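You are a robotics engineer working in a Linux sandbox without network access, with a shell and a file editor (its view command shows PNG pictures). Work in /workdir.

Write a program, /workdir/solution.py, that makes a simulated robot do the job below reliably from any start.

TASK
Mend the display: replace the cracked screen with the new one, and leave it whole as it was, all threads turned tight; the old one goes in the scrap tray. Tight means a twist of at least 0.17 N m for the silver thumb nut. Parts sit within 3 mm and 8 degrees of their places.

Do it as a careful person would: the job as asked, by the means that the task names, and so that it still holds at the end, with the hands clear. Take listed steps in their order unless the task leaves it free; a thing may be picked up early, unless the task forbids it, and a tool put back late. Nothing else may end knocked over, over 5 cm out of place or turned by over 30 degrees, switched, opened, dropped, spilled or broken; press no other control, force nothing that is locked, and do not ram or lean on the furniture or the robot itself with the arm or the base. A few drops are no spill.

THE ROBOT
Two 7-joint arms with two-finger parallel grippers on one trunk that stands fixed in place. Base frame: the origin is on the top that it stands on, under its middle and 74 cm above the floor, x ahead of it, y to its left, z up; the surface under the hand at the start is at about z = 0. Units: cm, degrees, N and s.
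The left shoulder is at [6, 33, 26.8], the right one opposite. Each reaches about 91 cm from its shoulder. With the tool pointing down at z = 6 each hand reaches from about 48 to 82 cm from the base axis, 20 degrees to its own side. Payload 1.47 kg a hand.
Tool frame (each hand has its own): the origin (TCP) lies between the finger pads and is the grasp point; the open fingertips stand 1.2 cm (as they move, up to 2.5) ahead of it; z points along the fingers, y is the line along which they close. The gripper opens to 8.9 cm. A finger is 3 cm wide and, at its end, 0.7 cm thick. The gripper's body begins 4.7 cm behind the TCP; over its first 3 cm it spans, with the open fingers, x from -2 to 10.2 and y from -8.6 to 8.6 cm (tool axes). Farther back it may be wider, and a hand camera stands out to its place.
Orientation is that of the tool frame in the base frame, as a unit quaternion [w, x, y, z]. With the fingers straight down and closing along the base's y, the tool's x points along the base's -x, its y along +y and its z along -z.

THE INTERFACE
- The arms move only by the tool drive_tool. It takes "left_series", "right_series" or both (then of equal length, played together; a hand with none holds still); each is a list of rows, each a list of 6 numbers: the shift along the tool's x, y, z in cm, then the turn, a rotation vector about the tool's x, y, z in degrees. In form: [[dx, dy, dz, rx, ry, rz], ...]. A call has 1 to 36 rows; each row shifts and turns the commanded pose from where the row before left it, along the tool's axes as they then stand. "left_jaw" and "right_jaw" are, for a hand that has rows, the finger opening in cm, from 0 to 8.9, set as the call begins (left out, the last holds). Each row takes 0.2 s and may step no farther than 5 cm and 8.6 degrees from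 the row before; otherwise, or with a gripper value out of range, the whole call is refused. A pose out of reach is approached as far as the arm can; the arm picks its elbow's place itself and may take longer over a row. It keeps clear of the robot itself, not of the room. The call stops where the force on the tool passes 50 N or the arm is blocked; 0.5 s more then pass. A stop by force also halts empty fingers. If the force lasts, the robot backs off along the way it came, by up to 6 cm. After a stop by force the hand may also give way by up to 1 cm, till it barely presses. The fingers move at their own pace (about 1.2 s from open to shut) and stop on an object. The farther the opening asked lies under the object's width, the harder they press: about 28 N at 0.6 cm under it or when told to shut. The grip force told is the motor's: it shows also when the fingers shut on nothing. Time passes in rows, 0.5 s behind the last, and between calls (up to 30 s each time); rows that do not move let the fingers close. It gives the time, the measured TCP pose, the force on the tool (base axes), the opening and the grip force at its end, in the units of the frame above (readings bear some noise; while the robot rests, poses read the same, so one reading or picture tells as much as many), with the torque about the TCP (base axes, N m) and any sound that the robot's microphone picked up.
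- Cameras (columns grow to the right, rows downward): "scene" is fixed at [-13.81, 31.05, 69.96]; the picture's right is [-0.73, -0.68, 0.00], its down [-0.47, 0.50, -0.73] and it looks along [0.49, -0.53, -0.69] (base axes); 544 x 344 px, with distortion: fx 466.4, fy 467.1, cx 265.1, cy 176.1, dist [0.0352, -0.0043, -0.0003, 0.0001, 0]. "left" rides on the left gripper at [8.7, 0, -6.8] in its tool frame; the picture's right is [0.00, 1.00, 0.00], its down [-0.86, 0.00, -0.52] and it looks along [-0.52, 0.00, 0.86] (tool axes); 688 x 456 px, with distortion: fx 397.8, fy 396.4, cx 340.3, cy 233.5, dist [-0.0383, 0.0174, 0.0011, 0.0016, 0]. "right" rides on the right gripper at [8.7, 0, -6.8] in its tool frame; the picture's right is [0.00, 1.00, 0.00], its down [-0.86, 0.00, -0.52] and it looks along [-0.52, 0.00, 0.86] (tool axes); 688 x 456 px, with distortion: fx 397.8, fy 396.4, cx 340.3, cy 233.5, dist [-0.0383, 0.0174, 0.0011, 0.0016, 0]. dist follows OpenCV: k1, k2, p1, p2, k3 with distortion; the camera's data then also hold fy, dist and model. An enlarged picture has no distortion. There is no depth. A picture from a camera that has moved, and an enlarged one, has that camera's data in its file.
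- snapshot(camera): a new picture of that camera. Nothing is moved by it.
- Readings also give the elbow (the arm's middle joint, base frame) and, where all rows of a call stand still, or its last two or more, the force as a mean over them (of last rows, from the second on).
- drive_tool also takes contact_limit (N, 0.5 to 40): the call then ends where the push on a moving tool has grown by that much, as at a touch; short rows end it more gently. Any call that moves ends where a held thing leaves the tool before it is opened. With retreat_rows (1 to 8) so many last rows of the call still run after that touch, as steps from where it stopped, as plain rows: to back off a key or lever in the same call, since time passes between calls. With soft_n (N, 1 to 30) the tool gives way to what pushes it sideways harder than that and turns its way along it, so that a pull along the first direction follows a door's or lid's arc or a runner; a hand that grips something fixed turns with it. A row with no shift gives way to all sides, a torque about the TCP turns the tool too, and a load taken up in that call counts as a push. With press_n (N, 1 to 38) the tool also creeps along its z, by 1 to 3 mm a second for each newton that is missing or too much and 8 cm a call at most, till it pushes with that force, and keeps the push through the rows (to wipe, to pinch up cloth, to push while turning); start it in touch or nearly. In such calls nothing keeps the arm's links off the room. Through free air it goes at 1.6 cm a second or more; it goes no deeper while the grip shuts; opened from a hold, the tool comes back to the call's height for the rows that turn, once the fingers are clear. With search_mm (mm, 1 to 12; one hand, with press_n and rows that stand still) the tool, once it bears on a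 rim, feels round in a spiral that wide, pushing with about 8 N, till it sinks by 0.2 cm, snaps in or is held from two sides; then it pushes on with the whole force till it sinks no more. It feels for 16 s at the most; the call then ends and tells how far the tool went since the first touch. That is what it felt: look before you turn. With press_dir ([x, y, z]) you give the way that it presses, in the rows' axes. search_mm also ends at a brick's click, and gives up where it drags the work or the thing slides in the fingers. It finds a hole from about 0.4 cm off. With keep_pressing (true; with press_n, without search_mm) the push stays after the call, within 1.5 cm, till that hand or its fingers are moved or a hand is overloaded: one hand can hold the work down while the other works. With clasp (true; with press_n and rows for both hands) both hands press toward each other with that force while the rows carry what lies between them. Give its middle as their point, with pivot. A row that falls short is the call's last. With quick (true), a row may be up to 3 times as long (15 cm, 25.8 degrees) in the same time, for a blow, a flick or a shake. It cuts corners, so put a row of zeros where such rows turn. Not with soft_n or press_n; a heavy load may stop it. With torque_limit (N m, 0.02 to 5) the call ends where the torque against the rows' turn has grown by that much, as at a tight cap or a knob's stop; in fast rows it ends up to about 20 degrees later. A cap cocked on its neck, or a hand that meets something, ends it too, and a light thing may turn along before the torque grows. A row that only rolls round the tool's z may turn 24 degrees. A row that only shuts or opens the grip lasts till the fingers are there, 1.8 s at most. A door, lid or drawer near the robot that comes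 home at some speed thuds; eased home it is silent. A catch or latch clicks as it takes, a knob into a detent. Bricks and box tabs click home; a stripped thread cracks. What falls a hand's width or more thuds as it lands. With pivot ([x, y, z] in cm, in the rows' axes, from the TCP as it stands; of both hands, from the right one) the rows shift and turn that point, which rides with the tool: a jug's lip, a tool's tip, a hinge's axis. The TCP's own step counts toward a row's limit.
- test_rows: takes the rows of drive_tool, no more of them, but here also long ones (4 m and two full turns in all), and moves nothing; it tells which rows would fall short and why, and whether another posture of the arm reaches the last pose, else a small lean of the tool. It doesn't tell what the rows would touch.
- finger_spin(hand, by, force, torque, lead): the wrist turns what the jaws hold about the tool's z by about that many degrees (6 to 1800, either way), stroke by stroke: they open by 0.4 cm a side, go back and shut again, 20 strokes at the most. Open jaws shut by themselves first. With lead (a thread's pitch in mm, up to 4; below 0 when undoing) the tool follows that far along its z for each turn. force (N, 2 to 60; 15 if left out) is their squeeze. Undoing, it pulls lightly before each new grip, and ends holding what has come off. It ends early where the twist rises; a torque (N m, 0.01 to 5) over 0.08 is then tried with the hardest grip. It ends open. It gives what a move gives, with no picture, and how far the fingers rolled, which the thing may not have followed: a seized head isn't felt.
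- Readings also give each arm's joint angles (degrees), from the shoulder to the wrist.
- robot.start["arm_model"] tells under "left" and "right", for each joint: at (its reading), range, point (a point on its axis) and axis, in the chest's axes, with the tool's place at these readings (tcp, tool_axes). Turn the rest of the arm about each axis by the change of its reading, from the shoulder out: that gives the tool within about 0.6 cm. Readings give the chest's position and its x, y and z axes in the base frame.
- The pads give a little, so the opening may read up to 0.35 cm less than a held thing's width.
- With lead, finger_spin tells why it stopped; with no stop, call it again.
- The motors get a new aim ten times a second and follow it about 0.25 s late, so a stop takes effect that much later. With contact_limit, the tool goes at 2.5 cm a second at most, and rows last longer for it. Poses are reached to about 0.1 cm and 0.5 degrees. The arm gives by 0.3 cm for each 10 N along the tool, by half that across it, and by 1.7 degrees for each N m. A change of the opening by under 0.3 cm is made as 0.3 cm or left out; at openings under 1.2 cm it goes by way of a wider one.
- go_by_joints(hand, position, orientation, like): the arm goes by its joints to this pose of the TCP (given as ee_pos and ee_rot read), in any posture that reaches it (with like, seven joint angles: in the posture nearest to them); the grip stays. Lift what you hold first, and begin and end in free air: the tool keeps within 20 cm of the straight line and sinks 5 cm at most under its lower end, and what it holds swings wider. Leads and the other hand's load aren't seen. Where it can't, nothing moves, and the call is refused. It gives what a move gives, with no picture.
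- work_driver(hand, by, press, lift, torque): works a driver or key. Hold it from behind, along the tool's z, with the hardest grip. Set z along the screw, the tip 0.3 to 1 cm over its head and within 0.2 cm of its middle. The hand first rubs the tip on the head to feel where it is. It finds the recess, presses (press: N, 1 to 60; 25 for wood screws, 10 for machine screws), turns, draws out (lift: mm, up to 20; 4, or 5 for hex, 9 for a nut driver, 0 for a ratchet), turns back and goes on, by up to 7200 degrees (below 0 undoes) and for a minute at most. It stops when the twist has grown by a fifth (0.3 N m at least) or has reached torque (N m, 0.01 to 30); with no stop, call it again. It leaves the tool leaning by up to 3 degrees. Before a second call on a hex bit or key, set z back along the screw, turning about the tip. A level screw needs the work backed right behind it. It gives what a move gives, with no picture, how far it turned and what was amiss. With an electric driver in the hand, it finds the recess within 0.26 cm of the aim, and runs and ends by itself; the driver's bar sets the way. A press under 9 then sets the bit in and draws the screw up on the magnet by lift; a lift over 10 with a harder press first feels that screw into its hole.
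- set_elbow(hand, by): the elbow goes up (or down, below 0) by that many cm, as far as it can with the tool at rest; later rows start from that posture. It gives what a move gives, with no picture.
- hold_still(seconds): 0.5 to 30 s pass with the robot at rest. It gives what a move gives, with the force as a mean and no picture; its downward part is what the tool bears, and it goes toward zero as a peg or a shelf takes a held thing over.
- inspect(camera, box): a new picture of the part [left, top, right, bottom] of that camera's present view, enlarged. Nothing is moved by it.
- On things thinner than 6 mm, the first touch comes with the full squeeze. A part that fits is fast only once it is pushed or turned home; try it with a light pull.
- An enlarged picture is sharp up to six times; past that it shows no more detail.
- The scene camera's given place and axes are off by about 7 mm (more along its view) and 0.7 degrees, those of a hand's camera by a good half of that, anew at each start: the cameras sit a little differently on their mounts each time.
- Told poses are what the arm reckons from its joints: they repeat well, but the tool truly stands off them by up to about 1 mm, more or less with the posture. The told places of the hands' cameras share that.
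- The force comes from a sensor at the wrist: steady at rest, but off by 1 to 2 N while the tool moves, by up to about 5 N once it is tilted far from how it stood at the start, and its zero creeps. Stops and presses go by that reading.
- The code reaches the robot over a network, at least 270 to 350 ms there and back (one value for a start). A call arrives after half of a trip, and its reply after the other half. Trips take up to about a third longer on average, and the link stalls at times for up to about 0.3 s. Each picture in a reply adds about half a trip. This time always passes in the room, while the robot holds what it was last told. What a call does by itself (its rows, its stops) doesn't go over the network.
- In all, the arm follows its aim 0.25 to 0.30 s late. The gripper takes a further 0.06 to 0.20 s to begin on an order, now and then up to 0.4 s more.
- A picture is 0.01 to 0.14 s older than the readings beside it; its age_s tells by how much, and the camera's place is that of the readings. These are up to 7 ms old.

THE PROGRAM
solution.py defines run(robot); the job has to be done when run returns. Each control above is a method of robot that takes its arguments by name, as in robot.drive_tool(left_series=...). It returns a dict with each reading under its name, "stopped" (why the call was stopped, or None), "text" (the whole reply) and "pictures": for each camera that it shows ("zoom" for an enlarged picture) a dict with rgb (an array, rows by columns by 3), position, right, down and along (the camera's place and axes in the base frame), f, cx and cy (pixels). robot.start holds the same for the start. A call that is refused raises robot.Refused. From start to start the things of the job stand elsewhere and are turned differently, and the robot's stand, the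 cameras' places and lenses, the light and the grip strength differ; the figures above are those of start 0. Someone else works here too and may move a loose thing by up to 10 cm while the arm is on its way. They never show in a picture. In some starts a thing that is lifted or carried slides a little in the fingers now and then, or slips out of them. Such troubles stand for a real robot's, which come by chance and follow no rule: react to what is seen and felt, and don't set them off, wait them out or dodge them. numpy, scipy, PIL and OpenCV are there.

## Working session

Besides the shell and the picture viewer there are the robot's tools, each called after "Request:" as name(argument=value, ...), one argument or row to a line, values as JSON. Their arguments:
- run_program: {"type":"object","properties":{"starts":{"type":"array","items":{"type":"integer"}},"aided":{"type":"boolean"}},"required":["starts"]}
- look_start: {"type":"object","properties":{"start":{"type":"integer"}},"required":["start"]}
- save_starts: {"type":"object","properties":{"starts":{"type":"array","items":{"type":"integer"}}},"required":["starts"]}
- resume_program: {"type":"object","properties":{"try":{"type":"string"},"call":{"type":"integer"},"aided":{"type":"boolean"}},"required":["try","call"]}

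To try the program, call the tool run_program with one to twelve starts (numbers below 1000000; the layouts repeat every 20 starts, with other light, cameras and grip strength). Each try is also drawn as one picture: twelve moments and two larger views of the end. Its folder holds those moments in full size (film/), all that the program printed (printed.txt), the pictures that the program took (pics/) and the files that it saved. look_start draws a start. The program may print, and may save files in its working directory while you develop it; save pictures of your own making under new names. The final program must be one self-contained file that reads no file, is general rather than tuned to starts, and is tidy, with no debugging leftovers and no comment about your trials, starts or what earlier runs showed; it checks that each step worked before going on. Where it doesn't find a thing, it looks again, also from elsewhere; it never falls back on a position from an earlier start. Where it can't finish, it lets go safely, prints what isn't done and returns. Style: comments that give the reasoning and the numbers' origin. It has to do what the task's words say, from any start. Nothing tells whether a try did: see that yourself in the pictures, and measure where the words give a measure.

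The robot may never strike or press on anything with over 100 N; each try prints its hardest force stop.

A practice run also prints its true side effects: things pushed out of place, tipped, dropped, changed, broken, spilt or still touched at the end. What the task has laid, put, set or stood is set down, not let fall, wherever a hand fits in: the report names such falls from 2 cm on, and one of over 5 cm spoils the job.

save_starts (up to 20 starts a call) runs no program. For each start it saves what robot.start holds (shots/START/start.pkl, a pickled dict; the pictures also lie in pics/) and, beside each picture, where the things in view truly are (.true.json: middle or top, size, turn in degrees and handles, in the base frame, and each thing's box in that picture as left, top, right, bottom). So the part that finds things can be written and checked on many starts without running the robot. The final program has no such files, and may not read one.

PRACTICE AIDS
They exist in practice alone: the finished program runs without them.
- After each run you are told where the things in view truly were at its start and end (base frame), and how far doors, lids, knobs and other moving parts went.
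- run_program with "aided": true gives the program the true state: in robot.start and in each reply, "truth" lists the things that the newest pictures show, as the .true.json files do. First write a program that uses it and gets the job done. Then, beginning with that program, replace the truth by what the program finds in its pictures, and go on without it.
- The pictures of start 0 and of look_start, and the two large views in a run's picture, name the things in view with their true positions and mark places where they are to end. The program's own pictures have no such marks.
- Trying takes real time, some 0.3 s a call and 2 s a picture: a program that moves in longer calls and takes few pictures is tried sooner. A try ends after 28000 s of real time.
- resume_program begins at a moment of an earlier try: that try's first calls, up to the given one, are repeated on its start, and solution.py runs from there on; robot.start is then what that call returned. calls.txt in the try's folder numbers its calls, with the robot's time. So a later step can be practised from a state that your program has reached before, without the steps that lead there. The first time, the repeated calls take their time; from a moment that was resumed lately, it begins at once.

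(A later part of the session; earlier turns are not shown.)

```bash
cd /workdir/runs; cut -c1-200 045_start2/printed.txt | grep -v '^ *\.*$' | head -70
```

```text
window: resumed; trying again
    #3 seek WINDOW [ 28.02 -19.05   3.    89.92   0.     0.  ] q0.60 16s
    #3 seek WINDOW [ 27.68 -19.03   2.76  90.08   0.03  -8.96] q0.61 6s
    #3 seek WINDOW [ 23.64 -16.01   1.78  89.94   0.03 -39.52] q0.74 14s
    #7 seek WINDOW [ 23.61 -16.     1.75  90.03  -0.04 -39.02] q0.80 6s
  t370 c141 SOUGHT window EST [ 23.48 -16.     1.91] yaw 90 tilt 39 TRUE [23.6, -16.0, 1.9] yaw -90.0 tilt 39
    way_out [-4.5 -0.   0. ]
  t404 c149 drag window 
window: there was no room for the fingers; trying again
    !! t407 c152 left hand out of reach, approached as far as the arm can: row 2 (row 2: the arm would meet the other arm; short by 0.9 cm and 2.0 degrees)
    !! t408 c153 left hand out of reach, approached as far as the arm can: row 1 (row 1: the arm would meet the other arm; short by 0.3 cm and 6.0 degrees)
    !! t410 c154 left hand out of reach, approached as far as the arm can: row 1 (row 1: the arm would meet the other arm; short by 0.2 cm and 7.0 degrees)
    !! t411 c155 left hand out of reach, approached as far as the arm can: row 1 (row 1: the arm would meet the other arm; short by 0.2 cm and 7.0 degrees)
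    !! t412 c156 left hand out of reach, approached as far as the arm can: row 1 (row 1: the arm would meet the other arm; short by 2.5 cm and 2.0 degrees)
    !! t413 c157 left hand out of reach, approached as far as the arm can: row 1 (row 1: the arm would meet the other arm; short by 0.9 cm and 7.0 degrees)
    !! t414 c158 left hand out of reach, approached as far as the arm can: row 1 (row 1: the arm would meet the other arm; short by 0.5 cm and 7.0 degrees)
    !! t415 c159 left hand out of reach, approached as far as the arm can: row 1 (row 1: the arm would meet the other arm; short by 0.4 cm and 7.0 degrees)
    !! t416 c160 left hand out of reach, approached as far as the arm can: row 1 (row 1: the arm would meet the other arm; short by 0.2 cm and 4.0 degrees)
    !! t417 c161 left hand out of reach, approached as far as the arm can: row 1 (row 1: the arm would meet the other arm; short by 0.1 cm and 7.0 degrees)
    !! t418 c162 left hand out of reach, approached as far as the arm can: row 1 (row 1: the arm would meet the other arm; short by 0.1 cm and 7.0 degrees)
    !! t420 c163 left hand out of reach, approached as far as the arm can: row 1 (row 1: the arm would meet the other arm; short by 0.1 cm and 7.0 degrees)
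  t420 c163 SOUGHT window EST [ 19.11 -16.     1.95] yaw 90 tilt 0 TRUE [23.6, -16.0, 1.9] yaw -90.0 tilt 39
Traceback (most recent call last):
  File "solution.py", line 1629, in run
    try: exec(CODE, dict(globals(), job=job, arm=arm, part=part, robot=robot))
         ~~~~^^^^^^^^^^^^^^^^^^^^^^^^^^^^^^^^^^^^^^^^^^^^^^^^^^^^^^^^^^^^^^^^^
  File "<string>", line 8, in <module>
  File "solution.py", line 850, in persist
    self.seek(arm, part)
    ~~~~~~~~~^^^^^^^^^^^
  File "solution.py", line 1543, in seek
    try: _seek(s, arm, part)
         ~~~~~^^^^^^^^^^^^^^
  File "solution.py", line 1107, in seek
    raise GiveUp(f"the {part.name} was not found")
<run_path>.GiveUp: the window was not found
```

```bash
cd /workdir/w; ls -la; wc -l p*.py; cat build.sh; ls ../runs | tail -20
```

```text
total 10248
drwxr-xr-x 2 agent agent    4096 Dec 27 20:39 .
drwxr-xr-x 7 agent agent    4096 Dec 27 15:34 ..
-rw-r--r-- 1 agent agent 2826589 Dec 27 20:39 a.png
-rw-r--r-- 1 agent agent    7359 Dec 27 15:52 aided1.py
-rw-r--r-- 1 agent agent    8738 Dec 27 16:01 aided2.py
-rw-r--r-- 1 agent agent   12840 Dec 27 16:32 aided3.py
-rw-r--r-- 1 agent agent 1359814 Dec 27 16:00 b.png
-rw-r--r-- 1 agent agent     408 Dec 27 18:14 build.sh
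-rw-r--r-- 1 agent agent    5438 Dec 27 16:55 cal.pkl
-rw-r--r-- 1 agent agent     442 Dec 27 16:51 data.py
-rw-r--r-- 1 agent agent    2617 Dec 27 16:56 dev.py
-rw-r--r-- 1 agent agent    2050 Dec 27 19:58 dev2.py
-rw-r--r-- 1 agent agent     241 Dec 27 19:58 ev.sh
-rw-r--r-- 1 agent agent     730 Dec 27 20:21 hook.txt
-rw-r--r-- 1 agent agent     644 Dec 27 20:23 hook2.txt
-rw-r--r-- 1 agent agent    2598 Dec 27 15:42 kin.py
-rw-r--r-- 1 agent agent    1632 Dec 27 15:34 lib0.py
-rw-r--r-- 1 agent agent    2750 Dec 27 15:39 lib1.py
-rw-r--r-- 1 agent agent    4383 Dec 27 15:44 lib2.py
-rw-r--r-- 1 agent agent 2760131 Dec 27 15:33 m0.png
-rw-r--r-- 1 agent agent 2887817 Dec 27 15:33 m1.png
-rw-r--r-- 1 agent agent     441 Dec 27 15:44 mont.py
-rw-r--r-- 1 agent agent    1085 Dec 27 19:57 o1.txt
-rw-r--r-- 1 agent agent    1081 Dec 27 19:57 o2.txt
-rw-r--r-- 1 agent agent     211 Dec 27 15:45 p.sh
-rw-r--r-- 1 agent agent   18531 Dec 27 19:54 p1_core.py
-rw-r--r-- 1 agent agent    5047 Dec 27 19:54 p2_shapes.py
-rw-r--r-- 1 agent agent    9748 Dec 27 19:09 p3_arm.py
-rw-r--r-- 1 agent agent   44132 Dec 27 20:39 p4_job.py
-rw-r--r-- 1 agent agent   28179 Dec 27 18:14 p4_old.py
-rw-r--r-- 1 agent agent   36861 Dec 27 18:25 p4_v2.py
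-rw-r--r-- 1 agent agent   39478 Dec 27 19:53 p4_v3.py
-rw-r--r-- 1 agent agent    6785 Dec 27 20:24 p9_debug.py
-rw-r--r-- 1 agent agent     288 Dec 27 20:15 rec.txt
-rw-r--r-- 1 agent agent    2431 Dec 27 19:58 resume.py
-rw-r--r-- 1 agent agent   82274 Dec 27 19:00 s1.py
-rw-r--r-- 1 agent agent   61094 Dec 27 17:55 sol_020.py
-rw-r--r-- 1 agent agent   72560 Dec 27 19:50 sol_036.py
-rw-r--r-- 1 agent agent     158 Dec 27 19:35 st.py
-rw-r--r-- 1 agent agent     648 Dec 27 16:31 sum.py
-rw-r--r-- 1 agent agent     244 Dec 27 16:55 t0.py
-rw-r--r-- 1 agent agent     449 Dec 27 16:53 t1.py
-rw-r--r-- 1 agent agent     394 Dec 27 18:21 t10.py
-rw-r--r-- 1 agent agent     732 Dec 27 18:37 t11.py
-rw-r--r-- 1 agent agent     673 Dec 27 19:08 t12.py
-rw-r--r-- 1 agent agent     289 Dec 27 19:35 t13.py
-rw-r--r-- 1 agent agent     428 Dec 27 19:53 t14.py
-rw-r--r-- 1 agent agent    1868 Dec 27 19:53 t15.py
-rw-r--r-- 1 agent agent     484 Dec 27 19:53 t16.py
-rw-r--r-- 1 agent agent     962 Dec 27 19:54 t17.py
-rw-r--r-- 1 agent agent     704 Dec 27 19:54 t18.py
-rw-r--r-- 1 agent agent     381 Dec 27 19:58 t19.py
-rw-r--r-- 1 agent agent    1049 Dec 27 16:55 t2.py
-rw-r--r-- 1 agent agent     624 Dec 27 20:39 t20.py
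-rw-r--r-- 1 agent agent     683 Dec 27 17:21 t3.py
-rw-r--r-- 1 agent agent     773 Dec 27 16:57 t4.py
-rw-r--r-- 1 agent agent    1664 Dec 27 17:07 t5.py
-rw-r--r-- 1 agent agent    1179 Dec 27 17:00 t6.py
-rw-r--r-- 1 agent agent     476 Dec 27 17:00 t7.py
-rw-r--r-- 1 agent agent    1289 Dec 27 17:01 t8.py
-rw-r--r-- 1 agent agent    1076 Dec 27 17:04 t9.py
-rw-r--r-- 1 agent agent    2058 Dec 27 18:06 x1.py
-rw-r--r-- 1 agent agent     969 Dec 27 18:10 x2.py
   373 p1_core.py
   104 p2_shapes.py
   198 p3_arm.py
   824 p4_job.py
   564 p4_old.py
   705 p4_v2.py
   748 p4_v3.py
   110 p9_debug.py
  3626 total
# usage: sh build.sh            -> final ;  sh build.sh "SEED=1; MAX_DROPS=0; DROP={}" -> dev
cd /workdir/w; cat p1_core.py p2_shapes.py p3_arm.py p4_job.py > ../solution.py
if [ -n "$1" ]; then cat p9_debug.py >> ../solution.py; echo "$1" >> ../solution.py; fi
python -c "import ast;ast.parse(open('/workdir/solution.py').read())"; python -m pyflakes ../solution.py 2>/dev/null | head; wc -l ../solution.py
035_start8
036_start40
036_start41
036_start42
036_start43
036_start44
036_start45
036_start46
036_start47
036_start48
036_start49
037_start17
038_start4
039_start17
040_start17
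041_start17
042_start17
043_start8
044_start17
045_start2
```

```bash
cd /workdir/w; cat p4_job.py
```

```text
# ---------------------------------------------------------------- the bench

HOVER = 12.0        # TCP height for looking and for empty travel: the tips clear the nuts by 4 cm
CLEARANCE = 1.3     # under a carried thing; a longer slide in the fingers would end in a drop anyway
SLACK = 0.35        # between each open finger and what it is about to take
NUT_OPEN = 3.4      # lets the fingers swing round a nut's corners
SQUEEZE = 1.05      # closing by this much under a thing's width gives the full grip
LEANS = (-30, -20, -10, 0, 15, 30, 45, 60)    # beyond these the hand's body would meet the table
RAIL_TOP, TRAY_FLOOR = 1.2, 0.4
PITCH, TURNS = 0.1, 6    # the studs' thread, and how often a nut turns between its start and its seat
TIGHT = 0.27             # N m; 0.17 is asked, the reading wavers by 0.02 and the thread bears 0.4


class Part:
    """A loose thing: where it was last seen, and its height in the finished display."""

    def __init__(self, name, shape, pose, seat, stud=0.0):
        self.name, self.shape, self.pose = name, shape, pose
        self.seat = [stud, 0, seat]
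        self.length, self.width, self.height = shape.size
        self.is_nut = shape is NUT
        self.rim = 1.0 if self.is_nut else self.height    # how tall the sides are that the fingers hold
        self.in_hand = None     # its place and axes in the tool's frame while it is held
        self.just_sought = False

    def hull(self):
        """The points on which it may rest. A plate's last 2 mm are left out, so that it may abut things."""
        if not self.is_nut:
            return underside(self, margin=-0.2, step=0.7)
        turn = np.radians(np.arange(0, 360, 30))
        return np.array([(radius * np.cos(a), radius * np.sin(a), z)
                         for radius, z in ((0.7, 0), (1.16, 0.5), (1.16, 1.5)) for a in turn])

    def on_table(self):
        return self.pose[2] < 0.15 and tilt(self.pose) < 3

    def held_pose(self, place, axes):
        return pose_of(place + axes @ self.in_hand[0], axes @ self.in_hand[1])

    def note_grip(self, arm, pose):
        """Keeps where it sits in the hand. The jaws centre and square it across themselves."""
        place, axes = arm.measured()
        turn = axes.T @ frame(pose)
        side = np.array([0, 1 if self.is_nut or turn[1, 1] > 0 else -1, 0])
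        up = turn[:, 2] * [1, 0, 1] / np.hypot(turn[0, 2], turn[2, 2])
        self.in_hand = (axes.T @ (pose[:3] - place)) * [1, 0, 1], np.c_[np.cross(side, up), side, up]

    def is_held(self, arm):
        return self.in_hand is not None and arm.opening() > self.width - 0.35

    def check_held(self, arm):
        if not self.is_held(arm):
            raise Trouble("it is no longer in the fingers")

    def held_turned(self):
        return bool(self.in_hand[1][1, 1] < 0)

    def tool_for(self, pose):
        """The tool's place and axes that bring it, as it is held, to this pose."""
        axes = frame(pose) @ self.in_hand[1].T
        return pose[:3] - axes @ self.in_hand[0], axes


class Relief:
    """The heights of what is known to stand on the table, on a 1 mm grid of 2 m by 2 m."""

    AXIS = np.arange(-1000, 1000, dtype=np.float32) / 10

    def __init__(self, foot):
        """Begins with the leaflet, which rises 26.5 cm over 19.3 cm from its foot (an x for each y)."""
        self.grid = np.clip((self.AXIS[:, None] - np.float32(foot)) * np.float32(26.5 / 19.3), 0, 26.5)

    @staticmethod
    def cells(points):
        return np.clip(np.int32(np.round(np.asarray(points)[..., :2] * 10 + 1000)), 0, 1999)

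    def add(self, pose, xs, ys, top):
        """A box in the pose's axes, with its top at that height in them."""
        points = to_base(pose, [(x, y, top) for x in np.arange(xs[0], xs[1] + 0.03, 0.06)
                                for y in np.arange(ys[0], ys[1] + 0.03, 0.06)])
        np.maximum.at(self.grid, tuple(self.cells(points).T), points[:, 2])

    def add_part(self, part, pose):
        x, y = part.length / 2, part.width / 2
        if part.shape is not BEZEL:
            return self.add(pose, (-x, x), (-y, y), part.height)
        for side in (-1, 1):
            self.add(pose, sorted((3.2 * side, x * side)), (-y, y), part.height)
            self.add(pose, (-x, x), sorted((2.3 * side, y * side)), part.height)

    def under(self, points):
        cells = self.cells(points)
        return self.grid[cells[..., 0], cells[..., 1]]

    def gap(self, points):
        """How far the lowest of these points is above what lies under it."""
        return (points[..., 2] - self.under(points)).min(-1)


def lattice(xs, ys, z, step=0.3):
    """Points that cover a rectangle, edges included."""
    along = [np.linspace(low, high, int(np.ceil((high - low) / step)) + 1) for low, high in (xs, ys)]
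    return np.stack(np.meshgrid(*along, [z]), -1).reshape(-1, 3)


def underside(part, margin=0.0, step=0.3):
    x, y = part.length / 2 + margin, part.width / 2 + margin
    return lattice((-x, x), (-y, y), 0, step)


def hand_points(width):
    """Points on a hand about a thing of this width, open or shut, in the tool's frame.
    A finger is 0.7 thick at its end and nearly twice that from 1 cm higher up."""
    finger = np.vstack([lattice((-1.5, 1.5), (width / 2 + 0.15, width / 2 + SLACK + thickness), fingertip(width) - up, 0.2)
                        for up, thickness in ((0, 0.75), (1.05, 1.3))])
    body = [lattice((back, 10.2), (-8.6, 8.6), z, 1.0) for back, z in ((-2, -4.7), (-5, -10))]
    wrist = lattice((-12.5, 12.5), (-6, 6), -24.7, 2.0)    # it is 5 cm thick and cranked by 7.6 cm
    return np.vstack([finger, finger * [1, -1, 1], *body, wrist])


def has_room(part, pose, relief):
    """Whether a hand could take a part that lay level at this pose, with 2 mm to spare on each side."""
    width = part.width + 0.4
    return relief.gap(to_base(pose, hand_points(width) @ FLIP + (fingertip(width) + 0.1) * UP)) > 0


def slant(axis):
    """Degrees between an axis and the vertical."""
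    return np.degrees(np.arccos(np.clip(axis[2], -1, 1)))


def landing_cost(nut, place, axes, lean):
    """How badly a fallen nut, gripped with the tool at this pose, would land when set down with that lean:
    by the slant that it is left with, and by how far it falls if a finger meets the table first."""
    turn = down(0, lean) @ axes.T
    lowest = ((to_base(nut.pose, nut.hull()) - place) @ turn[2]).min()
    finger = min(down(0, lean)[2] @ [x, 0, fingertip(nut.width)] for x in (-1.5, 1.5))
    return max(slant(turn @ frame(nut.pose)[:, 2]), 10) / 10 + 3 * max(lowest - finger, 0)


# ---------------------------------------------------------------- the job

class Job:
    def __init__(self, robot):
        self.left, self.right = Arm(robot, "left", swivel=0), Arm(robot, "right", swivel=20)
        self.parts, self.attempt = [], 0
        self.undone = ["take off the nuts, the bezel and the window", "put the cracked screen in the scrap tray",
                       "fit the new screen, the window and the bezel", "put on the nuts and tighten them"]

    def do(self):
        self.survey()
        for part in (*self.nuts, self.bezel, self.window):
            self.persist(self.lay, self.left, part, self.parking[part])
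        self.undone.pop(0)
        self.scrap()
        self.undone.pop(0)
        for part in (self.new, self.window, self.bezel):
            self.persist(self.fit, self.left, part)
        self.undone.pop(0)
        for nut in self.nuts:
            self.persist(self.screw_on, self.left, nut)
        for nut in self.nuts:
            self.persist(self.tighten, self.left, nut)
        self.inspect()
        self.undone.pop(0)

    def persist(self, step, arm, part, *more):
        """Tries a step until it works. After a trouble it frees the hand and seeks the part anew."""
        for self.attempt in range(12):
            try:
                if self.attempt:
                    self.let_go(arm, part)
                    self.seek(arm, part)
                    self.check_nuts_near(arm, part)
                return step(arm, part, *more)
            except Trouble as trouble:
                print(f"{part.name}: {trouble}; trying again")
        raise GiveUp(f"no attempt with the {part.name} worked")

    # ------------------------------------------------------------ getting to know the bench

    def park_right(self):
        """Folds the right arm up high, where it leaves the whole bench to the left one."""
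        self.right.rise(16)
        self.right.swing([0, -22, 0, 78, 0, 100, self.right.read("joint angles")[6]])

    def survey(self):
        arm = self.left
        self.park_right()
        # The leaflet stands 26.5 high, so the hand turns round above that.
        arm.rise(35)
        arm.move([30, arm.place[1], 35], down(90))
        views, found = [], {}
        for place in ([38, -14, 33], [38, 0, 35], [36, -26, 31], [48, -10, 36]):
            arm.hover(place, down(180))
            views.append(arm.look())
            arm.lens.learn_table(views[0])
            middle = flat(place[0] - 10, place[1], 0, 90)
            self.display, match = locate(views[-1:], CLOSED, middle, [25, 18, 0, 90, 0, 0])
            if match >= CLOSED.sure - 0.2:    # the camera's mount is not yet known
                break
        else:
            raise GiveUp("the display was not found")
        self.lookout = arm.place, arm.axes
        self.display = self.calibrate(arm, CLOSED, self.display)
        self.jig = self.display
        self.overview = views[-1]
        self.rack = self.find_fixture(RACK, "rack", flat(*self.display[:2], 0, 0), [20, 28, 0, 90, 0, 0])
        self.tray = self.find_fixture(TRAY, "scrap tray", flat(*self.display[:2], 0, 180), [20, 28, 0, 90, 0, 0])
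        self.leaflet = self.find_leaflet()

        def stacked(name, shape, seat, stud=0.0):
            return Part(name, shape, shifted(self.display, [stud, 0, seat]), seat, stud)

        self.nuts = [stacked("first nut", NUT, 4.2, -STUD_X), stacked("second nut", NUT, 4.2, STUD_X)]
        self.bezel, self.window = stacked("bezel", BEZEL, 3.4), stacked("window", WINDOW, 3.0)
        self.old = stacked("cracked screen", SCREEN, 2.2)
        on_rack = shifted(self.rack, [0, 0, RAIL_TOP, 90])
        self.new = Part("new screen", SCREEN, on_rack, 2.2)
        self.parts = [*self.nuts, self.bezel, self.window, self.old, self.new]
        self.new.pose, match = locate([self.overview], SCREEN, on_rack, [2, 9, 0, 180, 0, 0])
        self.new.pose = self.new.pose if match >= SCREEN.sure else on_rack
        arm.hover([*self.new.pose[:2], HOVER], down(self.display[3]))
        if not self.recognise(arm, self.new):
            self.seek(arm, self.new)
        self.plan_places()

    def calibrate(self, arm, shape, pose):
        """Learns the error of the camera's mount, and with it the thing's true pose, from views
        at several heights and headings: only the right mount makes them all agree."""
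        marks = np.array([[x, 0, shape.size[2]] for x in (-STUD_X, STUD_X)])
        for _ in range(3):
            views, seen = [], []
            for height, yaw in ((16, 180), (13, 135), (13, 60), (19, 90), (11, 90)):
                try:
                    arm.hover([*pose[:2], height], down(yaw))
                except Trouble:
                    continue
                view = arm.look()
                found, match = locate([view], shape, pose, [2, 2, 1.2, 5, 0, 0])
                if match >= shape.sure:
                    views.append(view)
                    seen.append(view.project(to_base(found, marks)))
            if len(views) < 3:
                continue

            def miss(x):
                points = to_base(shifted(pose, [x[6], x[7], 0, x[8]]), marks)
                # The mount is off by about 0.4 cm and 0.4 degrees.
                return np.r_[np.ravel([view.project(points, x[:6]) for view in views]) - np.ravel(seen), x[:6] / 0.4]

            x = least_squares(miss, np.zeros(9), loss="soft_l1").x
            arm.lens.error = x[:6]
            pose, share = refine(views, shape, shifted(pose, [x[6], x[7], 0, x[8]]), [0.5, 0.5, 0, 2, 0, 0], arm.lens)
            if share >= 0.7:
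                return pose
        raise GiveUp(f"the views of the {arm.hand} camera do not agree")

    def find_fixture(self, shape, name, guess, spread):
        """Finds the rack or the tray in the overview, or failing that from either side of it."""
        view = self.overview
        for aside in (12, -12, None):
            pose, match = locate([view], shape, guess, spread)
            if match >= shape.sure:
                return pose
            if aside:
                self.left.hover(self.lookout[0] + [0, aside, 0], self.lookout[1])
                view = self.left.look()
        raise GiveUp(f"the {name} was not found")

    def find_leaflet(self):
        """For each y, where the bare table ends beyond the rack, less 4 mm for the overview's error.
        What the overview doesn't show counts as taken."""
        xs = self.rack[0] + np.arange(10.8, 25, 0.1)
        ground = np.stack(np.broadcast_arrays(xs, Relief.AXIS[:, None], 0), -1)
        bare = View.sample(self.overview.maps(3)[View.BINS + TABLE], self.overview.project(ground)) > 0.5
        return xs[0] + 0.1 * np.cumprod(bare, 1).sum(1) - 0.4

    def relief(self, *without, studs=True):
        relief = Relief(self.leaflet)
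        relief.add(self.jig, (-8.15, 8.15), (-4.45, 4.45), 0.6)
        relief.add(self.jig, (-7.2, 7.2), (-3.6, 3.6), 1.4)
        relief.add(self.display, (-6.6, 6.6), (-3, 3), 2.2)
        for x in (-STUD_X, STUD_X) * studs:
            relief.add(self.display, (x - 0.3, x + 0.3), (-0.3, 0.3), STUD_TOP)
        relief.add(self.rack, (-10, 10), (-5, 5), 0.3)
        relief.add(self.tray, (-9.5, 9.5), (-6, 6), TRAY_FLOOR)
        for side in (-1, 1):
            relief.add(self.rack, (-10, 10), sorted((3.2 * side, 4 * side)), RAIL_TOP)
            relief.add(self.tray, (-9.5, 9.5), sorted((5.5 * side, 6 * side)), 2.2)
            relief.add(self.tray, sorted((9 * side, 9.5 * side)), (-6, 6), 2.2)
        for part in self.parts:
            if part not in without:
                relief.add_part(part, part.pose)
        return relief

    def plan_places(self):
        """Chooses where each part waits and how the cracked screen gets to the tray."""
        # The rack has room for three plates, with 1.5 and 1.8 cm between them for an open finger.
        first, relief = to_own(self.rack, self.new.pose[:3])[0], self.relief()
        self.parking = {}
        for part, step in ((self.new, 0), (self.bezel, 7.1), (self.window, 14.7)):
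            x = first - np.copysign(step, first)
            slot = shifted(self.rack, [x, 0, RAIL_TOP, 90])
            if abs(x) < 9.2 and (part is self.new or has_room(part, slot, relief)):
                self.parking[part] = slot
        # Inside the tray's walls, screen and open fingers have 2 cm to spare along it and 1 cm across.
< truncated lines 310-543 >
        relief, hand = self.relief(nut), hand_points(nut.width)
        options = []
        for yaw, lean in itertools.product(range(0, 241, 20), LEANS):
            axes = down(yaw, lean)
            place = spot[:3] + 2.2 * UP - axes @ head
            points = place + hand @ axes.T
            if relief.gap(points) > 0.2 and relief.gap(points[points[:, 2] > 3]) > 1.5:
                options.append((costs[lean] + abs(yaw - 110) / 500, place, axes))
        place, axes = arm.cheapest(options) or (arm.place, arm.axes)
        arm.rise(place[2] + 3)
        arm.move(place + 3 * UP, axes)
        arm.move(place, step=1.0)
        arm.move(place - 2 * UP, step=0.15, contact_limit=2.5)
        self.release(arm, nut)

    def ways_out(self, part):
        """Slides that bring a part to lie level with room for the fingers, shortest first. It may sink on
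        the way but not climb, and pushes the nuts aside only where nothing else helps."""
        shifts = lattice((-12, 12), (0, 0) if part.on_table() else (-9, 9), 0, 0.5) @ frame(flat(*part.pose[:4])).T
        shifts = np.array(sorted(shifts[np.linalg.norm(shifts, axis=1) > 0.9], key=np.linalg.norm))
        ends = flat(*part.pose[:4]) + np.c_[shifts, 0 * shifts]
        for pushed in ((), self.nuts):
            relief, below = self.relief(part, *pushed), to_base(part.pose, part.hull())
            below = below[below[:, 2] > relief.under(below) - 0.25]    # the rest touch already
            ends[:, 2], stays = self.settler(part, *pushed)(ends)
            for shift, end in zip(shifts[stays], ends[stays]):
                stations = (0, -3, 3) if part.on_table() and not part.is_nut else (0,)
                if (relief.gap(below + np.linspace([0, 0, 0], shift, 25)[:, None]).min() > -0.25
                        and any(has_room(part, shifted(end, [along]), relief) for along in stations)):
                    yield shift

    def drag(self, arm, part):
        """Slides a part free with the fingertips. They slip on it sooner than it slips on the table, so there
        they push it by an end. Elsewhere they press on top of it, spread so that it doesn't turn."""
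        opening = 0 if part.on_table() or part.is_nut else 7.5
        relief, hand = self.relief(part), hand_points(opening)
        across = frame(part.pose)[:, 1]
        for shift in self.ways_out(part):
            if part.on_table():
                way = shift / np.linalg.norm(shift)
                tips, travel = part.pose[:3] - (part.length / 2 + 1.4) * way, shift + 0.7 * way
            else:
                # Pressing on a slope would wedge the part tighter, so the tips reach 0.4 over its top edge.
                upper = np.sign(across[2]) * (abs(across[2]) > 0.15)
                tips = to_base(part.pose, [0, upper * part.width / 2, part.height]) - 1.1 * upper * across * [1, 1, 0]
                travel = shift
            place = tips + fingertip(opening) * UP
            options = [(-relief.gap(place + travel + hand[hand[:, 2] < -4] @ axes.T), place, axes)
                       for axes in (down(part.pose[3] - 90), down(part.pose[3] + 90))]
            pose = arm.cheapest([option for option in options if relief.gap(place + hand @ option[2].T) > -0.1])
            if pose is not None:
                break
        else:
            raise GiveUp(f"the {part.name} lies where the fingers can't take it")
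        arm.hover([*place[:2], HOVER], pose[1], opening)
        arm.move(place + UP)
        arm.move(place - UP, step=0.2, contact_limit=2.5)
        arm.move(arm.place + travel, step=0.1, press_n=4.5)
        part.pose = flat(*(part.pose[:3] + shift), part.pose[3])
        arm.rise(HOVER)

    def carry(self, arm, part, goal):
        """Lifts the part and brings it over goal, no higher than the way needs: should it slip,
        it falls the least. It passes the studs lengthwise, so that it would not roll off them."""
        relief, below = self.relief(part), underside(part, margin=1.0)
        start = part.held_pose(arm.place, arm.axes)
        lift = CLEARANCE
        if tilt(start) > 2:
            # A leaning part goes straight up, off any stud, before it is turned level.
            arm.move(arm.place + max(0.5 - relief.gap(to_base(start, below)), CLEARANCE) * UP, step=0.5)
            start, lift = part.held_pose(arm.place, arm.axes), 0
        stops = [start, goal]
        for here, there in ((start, goal), (goal, start)):
            along = to_own(self.display, there[:3])[0]
            if not part.is_nut and apart(here, self.display) < 1 and abs(along) > 13:
                stops.insert(1, flat(*shifted(self.display, [13 * np.sign(along)])[:3], here[3]))
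        tools = [part.tool_for(flat(*stop[:2], 0, stop[3])) for stop in stops]
        way = tools[:1] + [pose for a, b in zip(tools, tools[1:]) for pose in line(a, b, 2.0)]
        need = np.array([relief.under(to_base(part.held_pose(*pose), below)).max() + CLEARANCE for pose in way])
        need[0] = max(need[0], start[2] + lift)
        # Each height holds for a row before and after it, since rows cut corners; slopes are 1.5 cm a row.
        rows_off = np.abs(np.arange(len(way))[:, None] - np.arange(len(way)))
        heights = (need - 1.5 * np.maximum(rows_off - 1, 0)).max(1)
        way = [(place + height * UP, axes) for (place, axes), height in zip(way, heights)]
        arm.move(*way[0], step=0.5)
        arm.follow(way[1:])
        part.check_held(arm)

    def lower(self, arm, part, goal, step):
        """Lowers the part until it touches, and gives how far above goal the hand has stayed.
        That is more than nothing if the part has caught, or has slid down in the fingers."""
        height = part.tool_for(goal)[0][2]
        arm.move([*arm.place[:2], height - 0.4], step=step, contact_limit=2.5)
        part.check_held(arm)
        return arm.place[2] - height

    def set_down(self, arm, part, goal):
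        # Either way round will do, so the hand ends with the goal's own heading.
        goal = shifted(goal, [0, 0, 0, 180 * part.held_turned()])
        self.carry(arm, part, goal)
        self.lower(arm, part, goal, 0.12)
        self.release(arm, part)

    def release(self, arm, part):
        if part.in_hand is not None:
            part.pose, part.in_hand = part.held_pose(*arm.measured()), None
        arm.grip(max(arm.opening(), part.width + 2 * SLACK))
        if slant(-arm.axes[:, 2]) > 3:
            arm.move(arm.place - 4 * arm.axes[:, 2])
        arm.rise(HOVER)

    def let_go(self, arm, part):
        """Frees the hand after a trouble. A part that is still held goes to its waiting place or, failing that, the table."""
        if not part.is_held(arm):
            return self.release(arm, part)
        spot = self.parking.get(part)
        if spot is None or apart(arm.place, spot) < 2:
            spot = self.bare_spot(part, self.relief(part), [0, -10], arm)
        self.set_down(arm, part, spot)

    def lay(self, arm, part, goal):
        """Moves a part to a resting place and sees that it lies there."""
        self.take(arm, part, goal)
        self.set_down(arm, part, goal)
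        self.confirm(arm, part, goal)

    def scrap(self):
        """Takes the cracked screen to the tray, by way of the right hand where the left can't reach."""
        self.left.hover([*self.display[:2], HOVER], down(self.display[3]))
        view = self.left.look()
        ways = [locate([view], SCREEN, shifted(self.display, [*self.old.seat, turn]), [0.3, 0.3, 0, 2, 0, 0])
                for turn in (0, 180)]
        self.slot_turned = ways[1][1] > ways[0][1]
        self.old.pose = ways[int(self.slot_turned)][0]
        if self.scrap_arm is self.left:
            return self.persist(self.lay, self.left, self.old, self.scrap_spot)
        self.persist(self.lay, self.left, self.old, self.parking[self.old])
        self.left.hover([30, 15, 35], down(90))
        place = np.array([*self.old.pose[:2], 28])
        self.right.swing(self.right.joints_for(place, down(90)), place, down(90))
        self.right.lens.learn_table(self.right.look())
        self.old.pose = self.calibrate(self.right, SCREEN, self.old.pose)
        self.persist(self.lay, self.right, self.old, self.scrap_spot)
        self.park_right()

    # ------------------------------------------------------------ studs and nuts

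    def over_studs(self, arm, part, seat):
        """Fetches a part and lowers it over the studs to the height seat, feeling for the holes if it catches."""
        self.find_studs(arm)
        self.take(arm, part, shifted(self.display, [part.seat[0], 0, seat]))
        # The new screen's slot has to meet the plug as the cracked one's did; the rest fits either way round.
        turned = self.slot_turned if part is self.new else part.held_turned()
        goal = shifted(self.display, [part.seat[0], 0, seat, 180 * turned])
        self.carry(arm, part, goal)
        # A nut that misses its stud stays only 0.26 higher; a plate that misses stays 1.7 or more higher.
        step, leeway = (0.06, 0.12) if part.is_nut else (0.15, 0.25)
        if self.lower(arm, part, goal, step) < leeway:
            return goal
        for _ in range(2):
            arm.drive([STILL] * 3, press_n=4, search_mm=3)
            sank = "it sank" in (arm.ended or "")
            if self.lower(arm, part, goal, step) < (CLEARANCE if sank or not part.is_nut else leeway):
                return goal
        raise Trouble("it does not go over the studs")

    def fit(self, arm, part):
        goal = self.over_studs(arm, part, part.seat[2])
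        self.release(arm, part)
        if part is self.window:
            # Its outline falls on the screen's, so the touch at the seat's height tells more than a picture.
            part.pose = goal
        else:
            self.confirm(arm, part, goal)
        if not self.on_studs(part):
            raise Trouble("it does not lie in its seat")

    def find_nut(self, arm, nut):
        arm.hover([*nut.pose[:2], HOVER], down(self.display[3]), NUT_OPEN)
        self.check_unmoved(arm, nut)
        nut.just_sought = False

    def begin_strokes(self, arm, nut, way):
        """Puts the open fingers round a nut on its stud, rolled back for the longest stroke that way.
        A stroke is a multiple of 30 degrees, so that each new grip meets two of the twelve flats."""
        arm.move([*nut.pose[:2], nut.pose[2] + 0.35 + fingertip(nut.width)], jaw=NUT_OPEN)
        back, on = arm.free_roll()
        arm.spin(back if way > 0 else on)
        return (on - back) // 30 * 30

    def unscrew(self, arm, nut):
        """Turns a nut off its thread and ends holding it."""
        self.find_nut(arm, nut)
        stroke = self.begin_strokes(arm, nut, -1)
        empty, above = arm.weight(), arm.place[2] - nut.pose[2]
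        top = nut.seat[2] + PITCH * TURNS
        for _ in range(int((TURNS + 3) * 360 / stroke)):
            start, height = nut.pose[2], nut.pose[2] + PITCH * stroke / 360
            nut.pose[2] = min(height, top)
            if height < top + 0.02:
                arm.spin(-stroke, start - height, nut.width - SQUEEZE)
            else:
                # The thread lets go when the nut is pulled as it turns. One that still holds lifts
                # an end of the display, which adds 1.6 N or more to the nut's own 0.3 N.
                arm.spin(30 - stroke, start - height, nut.width - SQUEEZE)
                arm.move(arm.place + 0.25 * UP)
                arm.spin(-30)
                if arm.weight() - empty < 1.15:
                    arm.move(arm.place + 0.5 * UP)
                    if arm.weight() - empty < 1.15:
                        break
                arm.move([*arm.place[:2], top + above])
            arm.spin(stroke, arm.place[2] - nut.pose[2] - above, NUT_OPEN)
        else:
            raise Trouble("it does not come off")
        nut.pose[2] = height + 0.75
        nut.note_grip(arm, nut.pose)
        arm.spin(heading(arm.axes) - self.display[3])

    def screw_on(self, arm, nut):
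        """Sets a nut on its stud and runs it down until it meets the bezel."""
        self.over_studs(arm, nut, nut.seat[2] + PITCH * TURNS)
        nut.pose, nut.in_hand = shifted(self.display, [nut.seat[0], 0, nut.seat[2] + PITCH * TURNS]), None
        arm.grip(NUT_OPEN)
        stroke = self.begin_strokes(arm, nut, 1)
        height, sink = arm.place[2], PITCH * stroke / 360
        lowest = height - PITCH * TURNS
        for _ in range(int((TURNS + 3) * 360 / stroke)):
            if arm.spin(stroke, sink, nut.width - SQUEEZE, torque_limit=0.12):
                break
            height = max(height - sink, lowest)
            arm.spin(-stroke, arm.place[2] - height, NUT_OPEN)
        arm.grip(NUT_OPEN)
        arm.spin(heading(arm.axes) - self.display[3])
        arm.rise(HOVER)
        pose, match = locate([arm.look()], NUT, shifted(self.display, nut.seat), [0.3, 0.3, 0.8, 0, 0, 0])
        if match < NUT.sure or pose[2] > nut.seat[2] + 0.3:
            raise Trouble("it has not run down its thread")
        nut.pose = shifted(self.display, nut.seat)

    def tighten(self, arm, nut):
        """Turns a seated nut on in small steps, each of about 0.02 N m, until the wrist feels it tight."""
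        self.find_nut(arm, nut)
        for _ in range(3):
            arm.move([*nut.pose[:2], nut.pose[2] + 0.35 + fingertip(nut.width)], down(135))
            idle = arm.read("wrist_torque")[2]
            arm.grip(0)
            for _ in range(26):
                arm.spin(3)
                if arm.read("wrist_torque")[2] - idle >= TIGHT:
                    return self.release(arm, nut)
            arm.grip(NUT_OPEN)
        raise Trouble("it does not get tight")

    def inspect(self):
        """Withdraws the hand and sees the display whole and the cracked screen in the tray."""
        self.left.hover(*self.lookout, jaw=8.9)
        view = self.left.look()
        for shape, pose, name in ((CLOSED, self.display, "display"), (SCREEN, self.old.pose, self.old.name)):
            if locate([view], shape, pose, [0.5, 0.5, 0, 3, 0, 0])[1] < shape.sure:
                print(f"The {name} does not look as it should in the last picture.")

    def abandon(self):
        """Sets down what is still held, right where it is, and lifts the hands clear."""
        for arm in (self.left, self.right):
            if arm.place[2] <= HOVER + 1:
                if arm.read("gripper_force") > 5 and any(part.in_hand is not None for part in self.parts):
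                    arm.move([*arm.place[:2], 1.5], step=0.15, contact_limit=2.5)
                arm.grip(min(arm.opening() + 2 * SLACK, 8.9))
                arm.rise(HOVER)


def run(robot):
    job = Job(robot)
    try:
        job.do()
        print("The display is mended.")
    except (GiveUp, Trouble, robot.Refused) as reason:
        print(f"Stopped: {reason}. Not done: {'; '.join(job.undone)}.")
        with contextlib.suppress(Trouble, robot.Refused):
            job.abandon()
```

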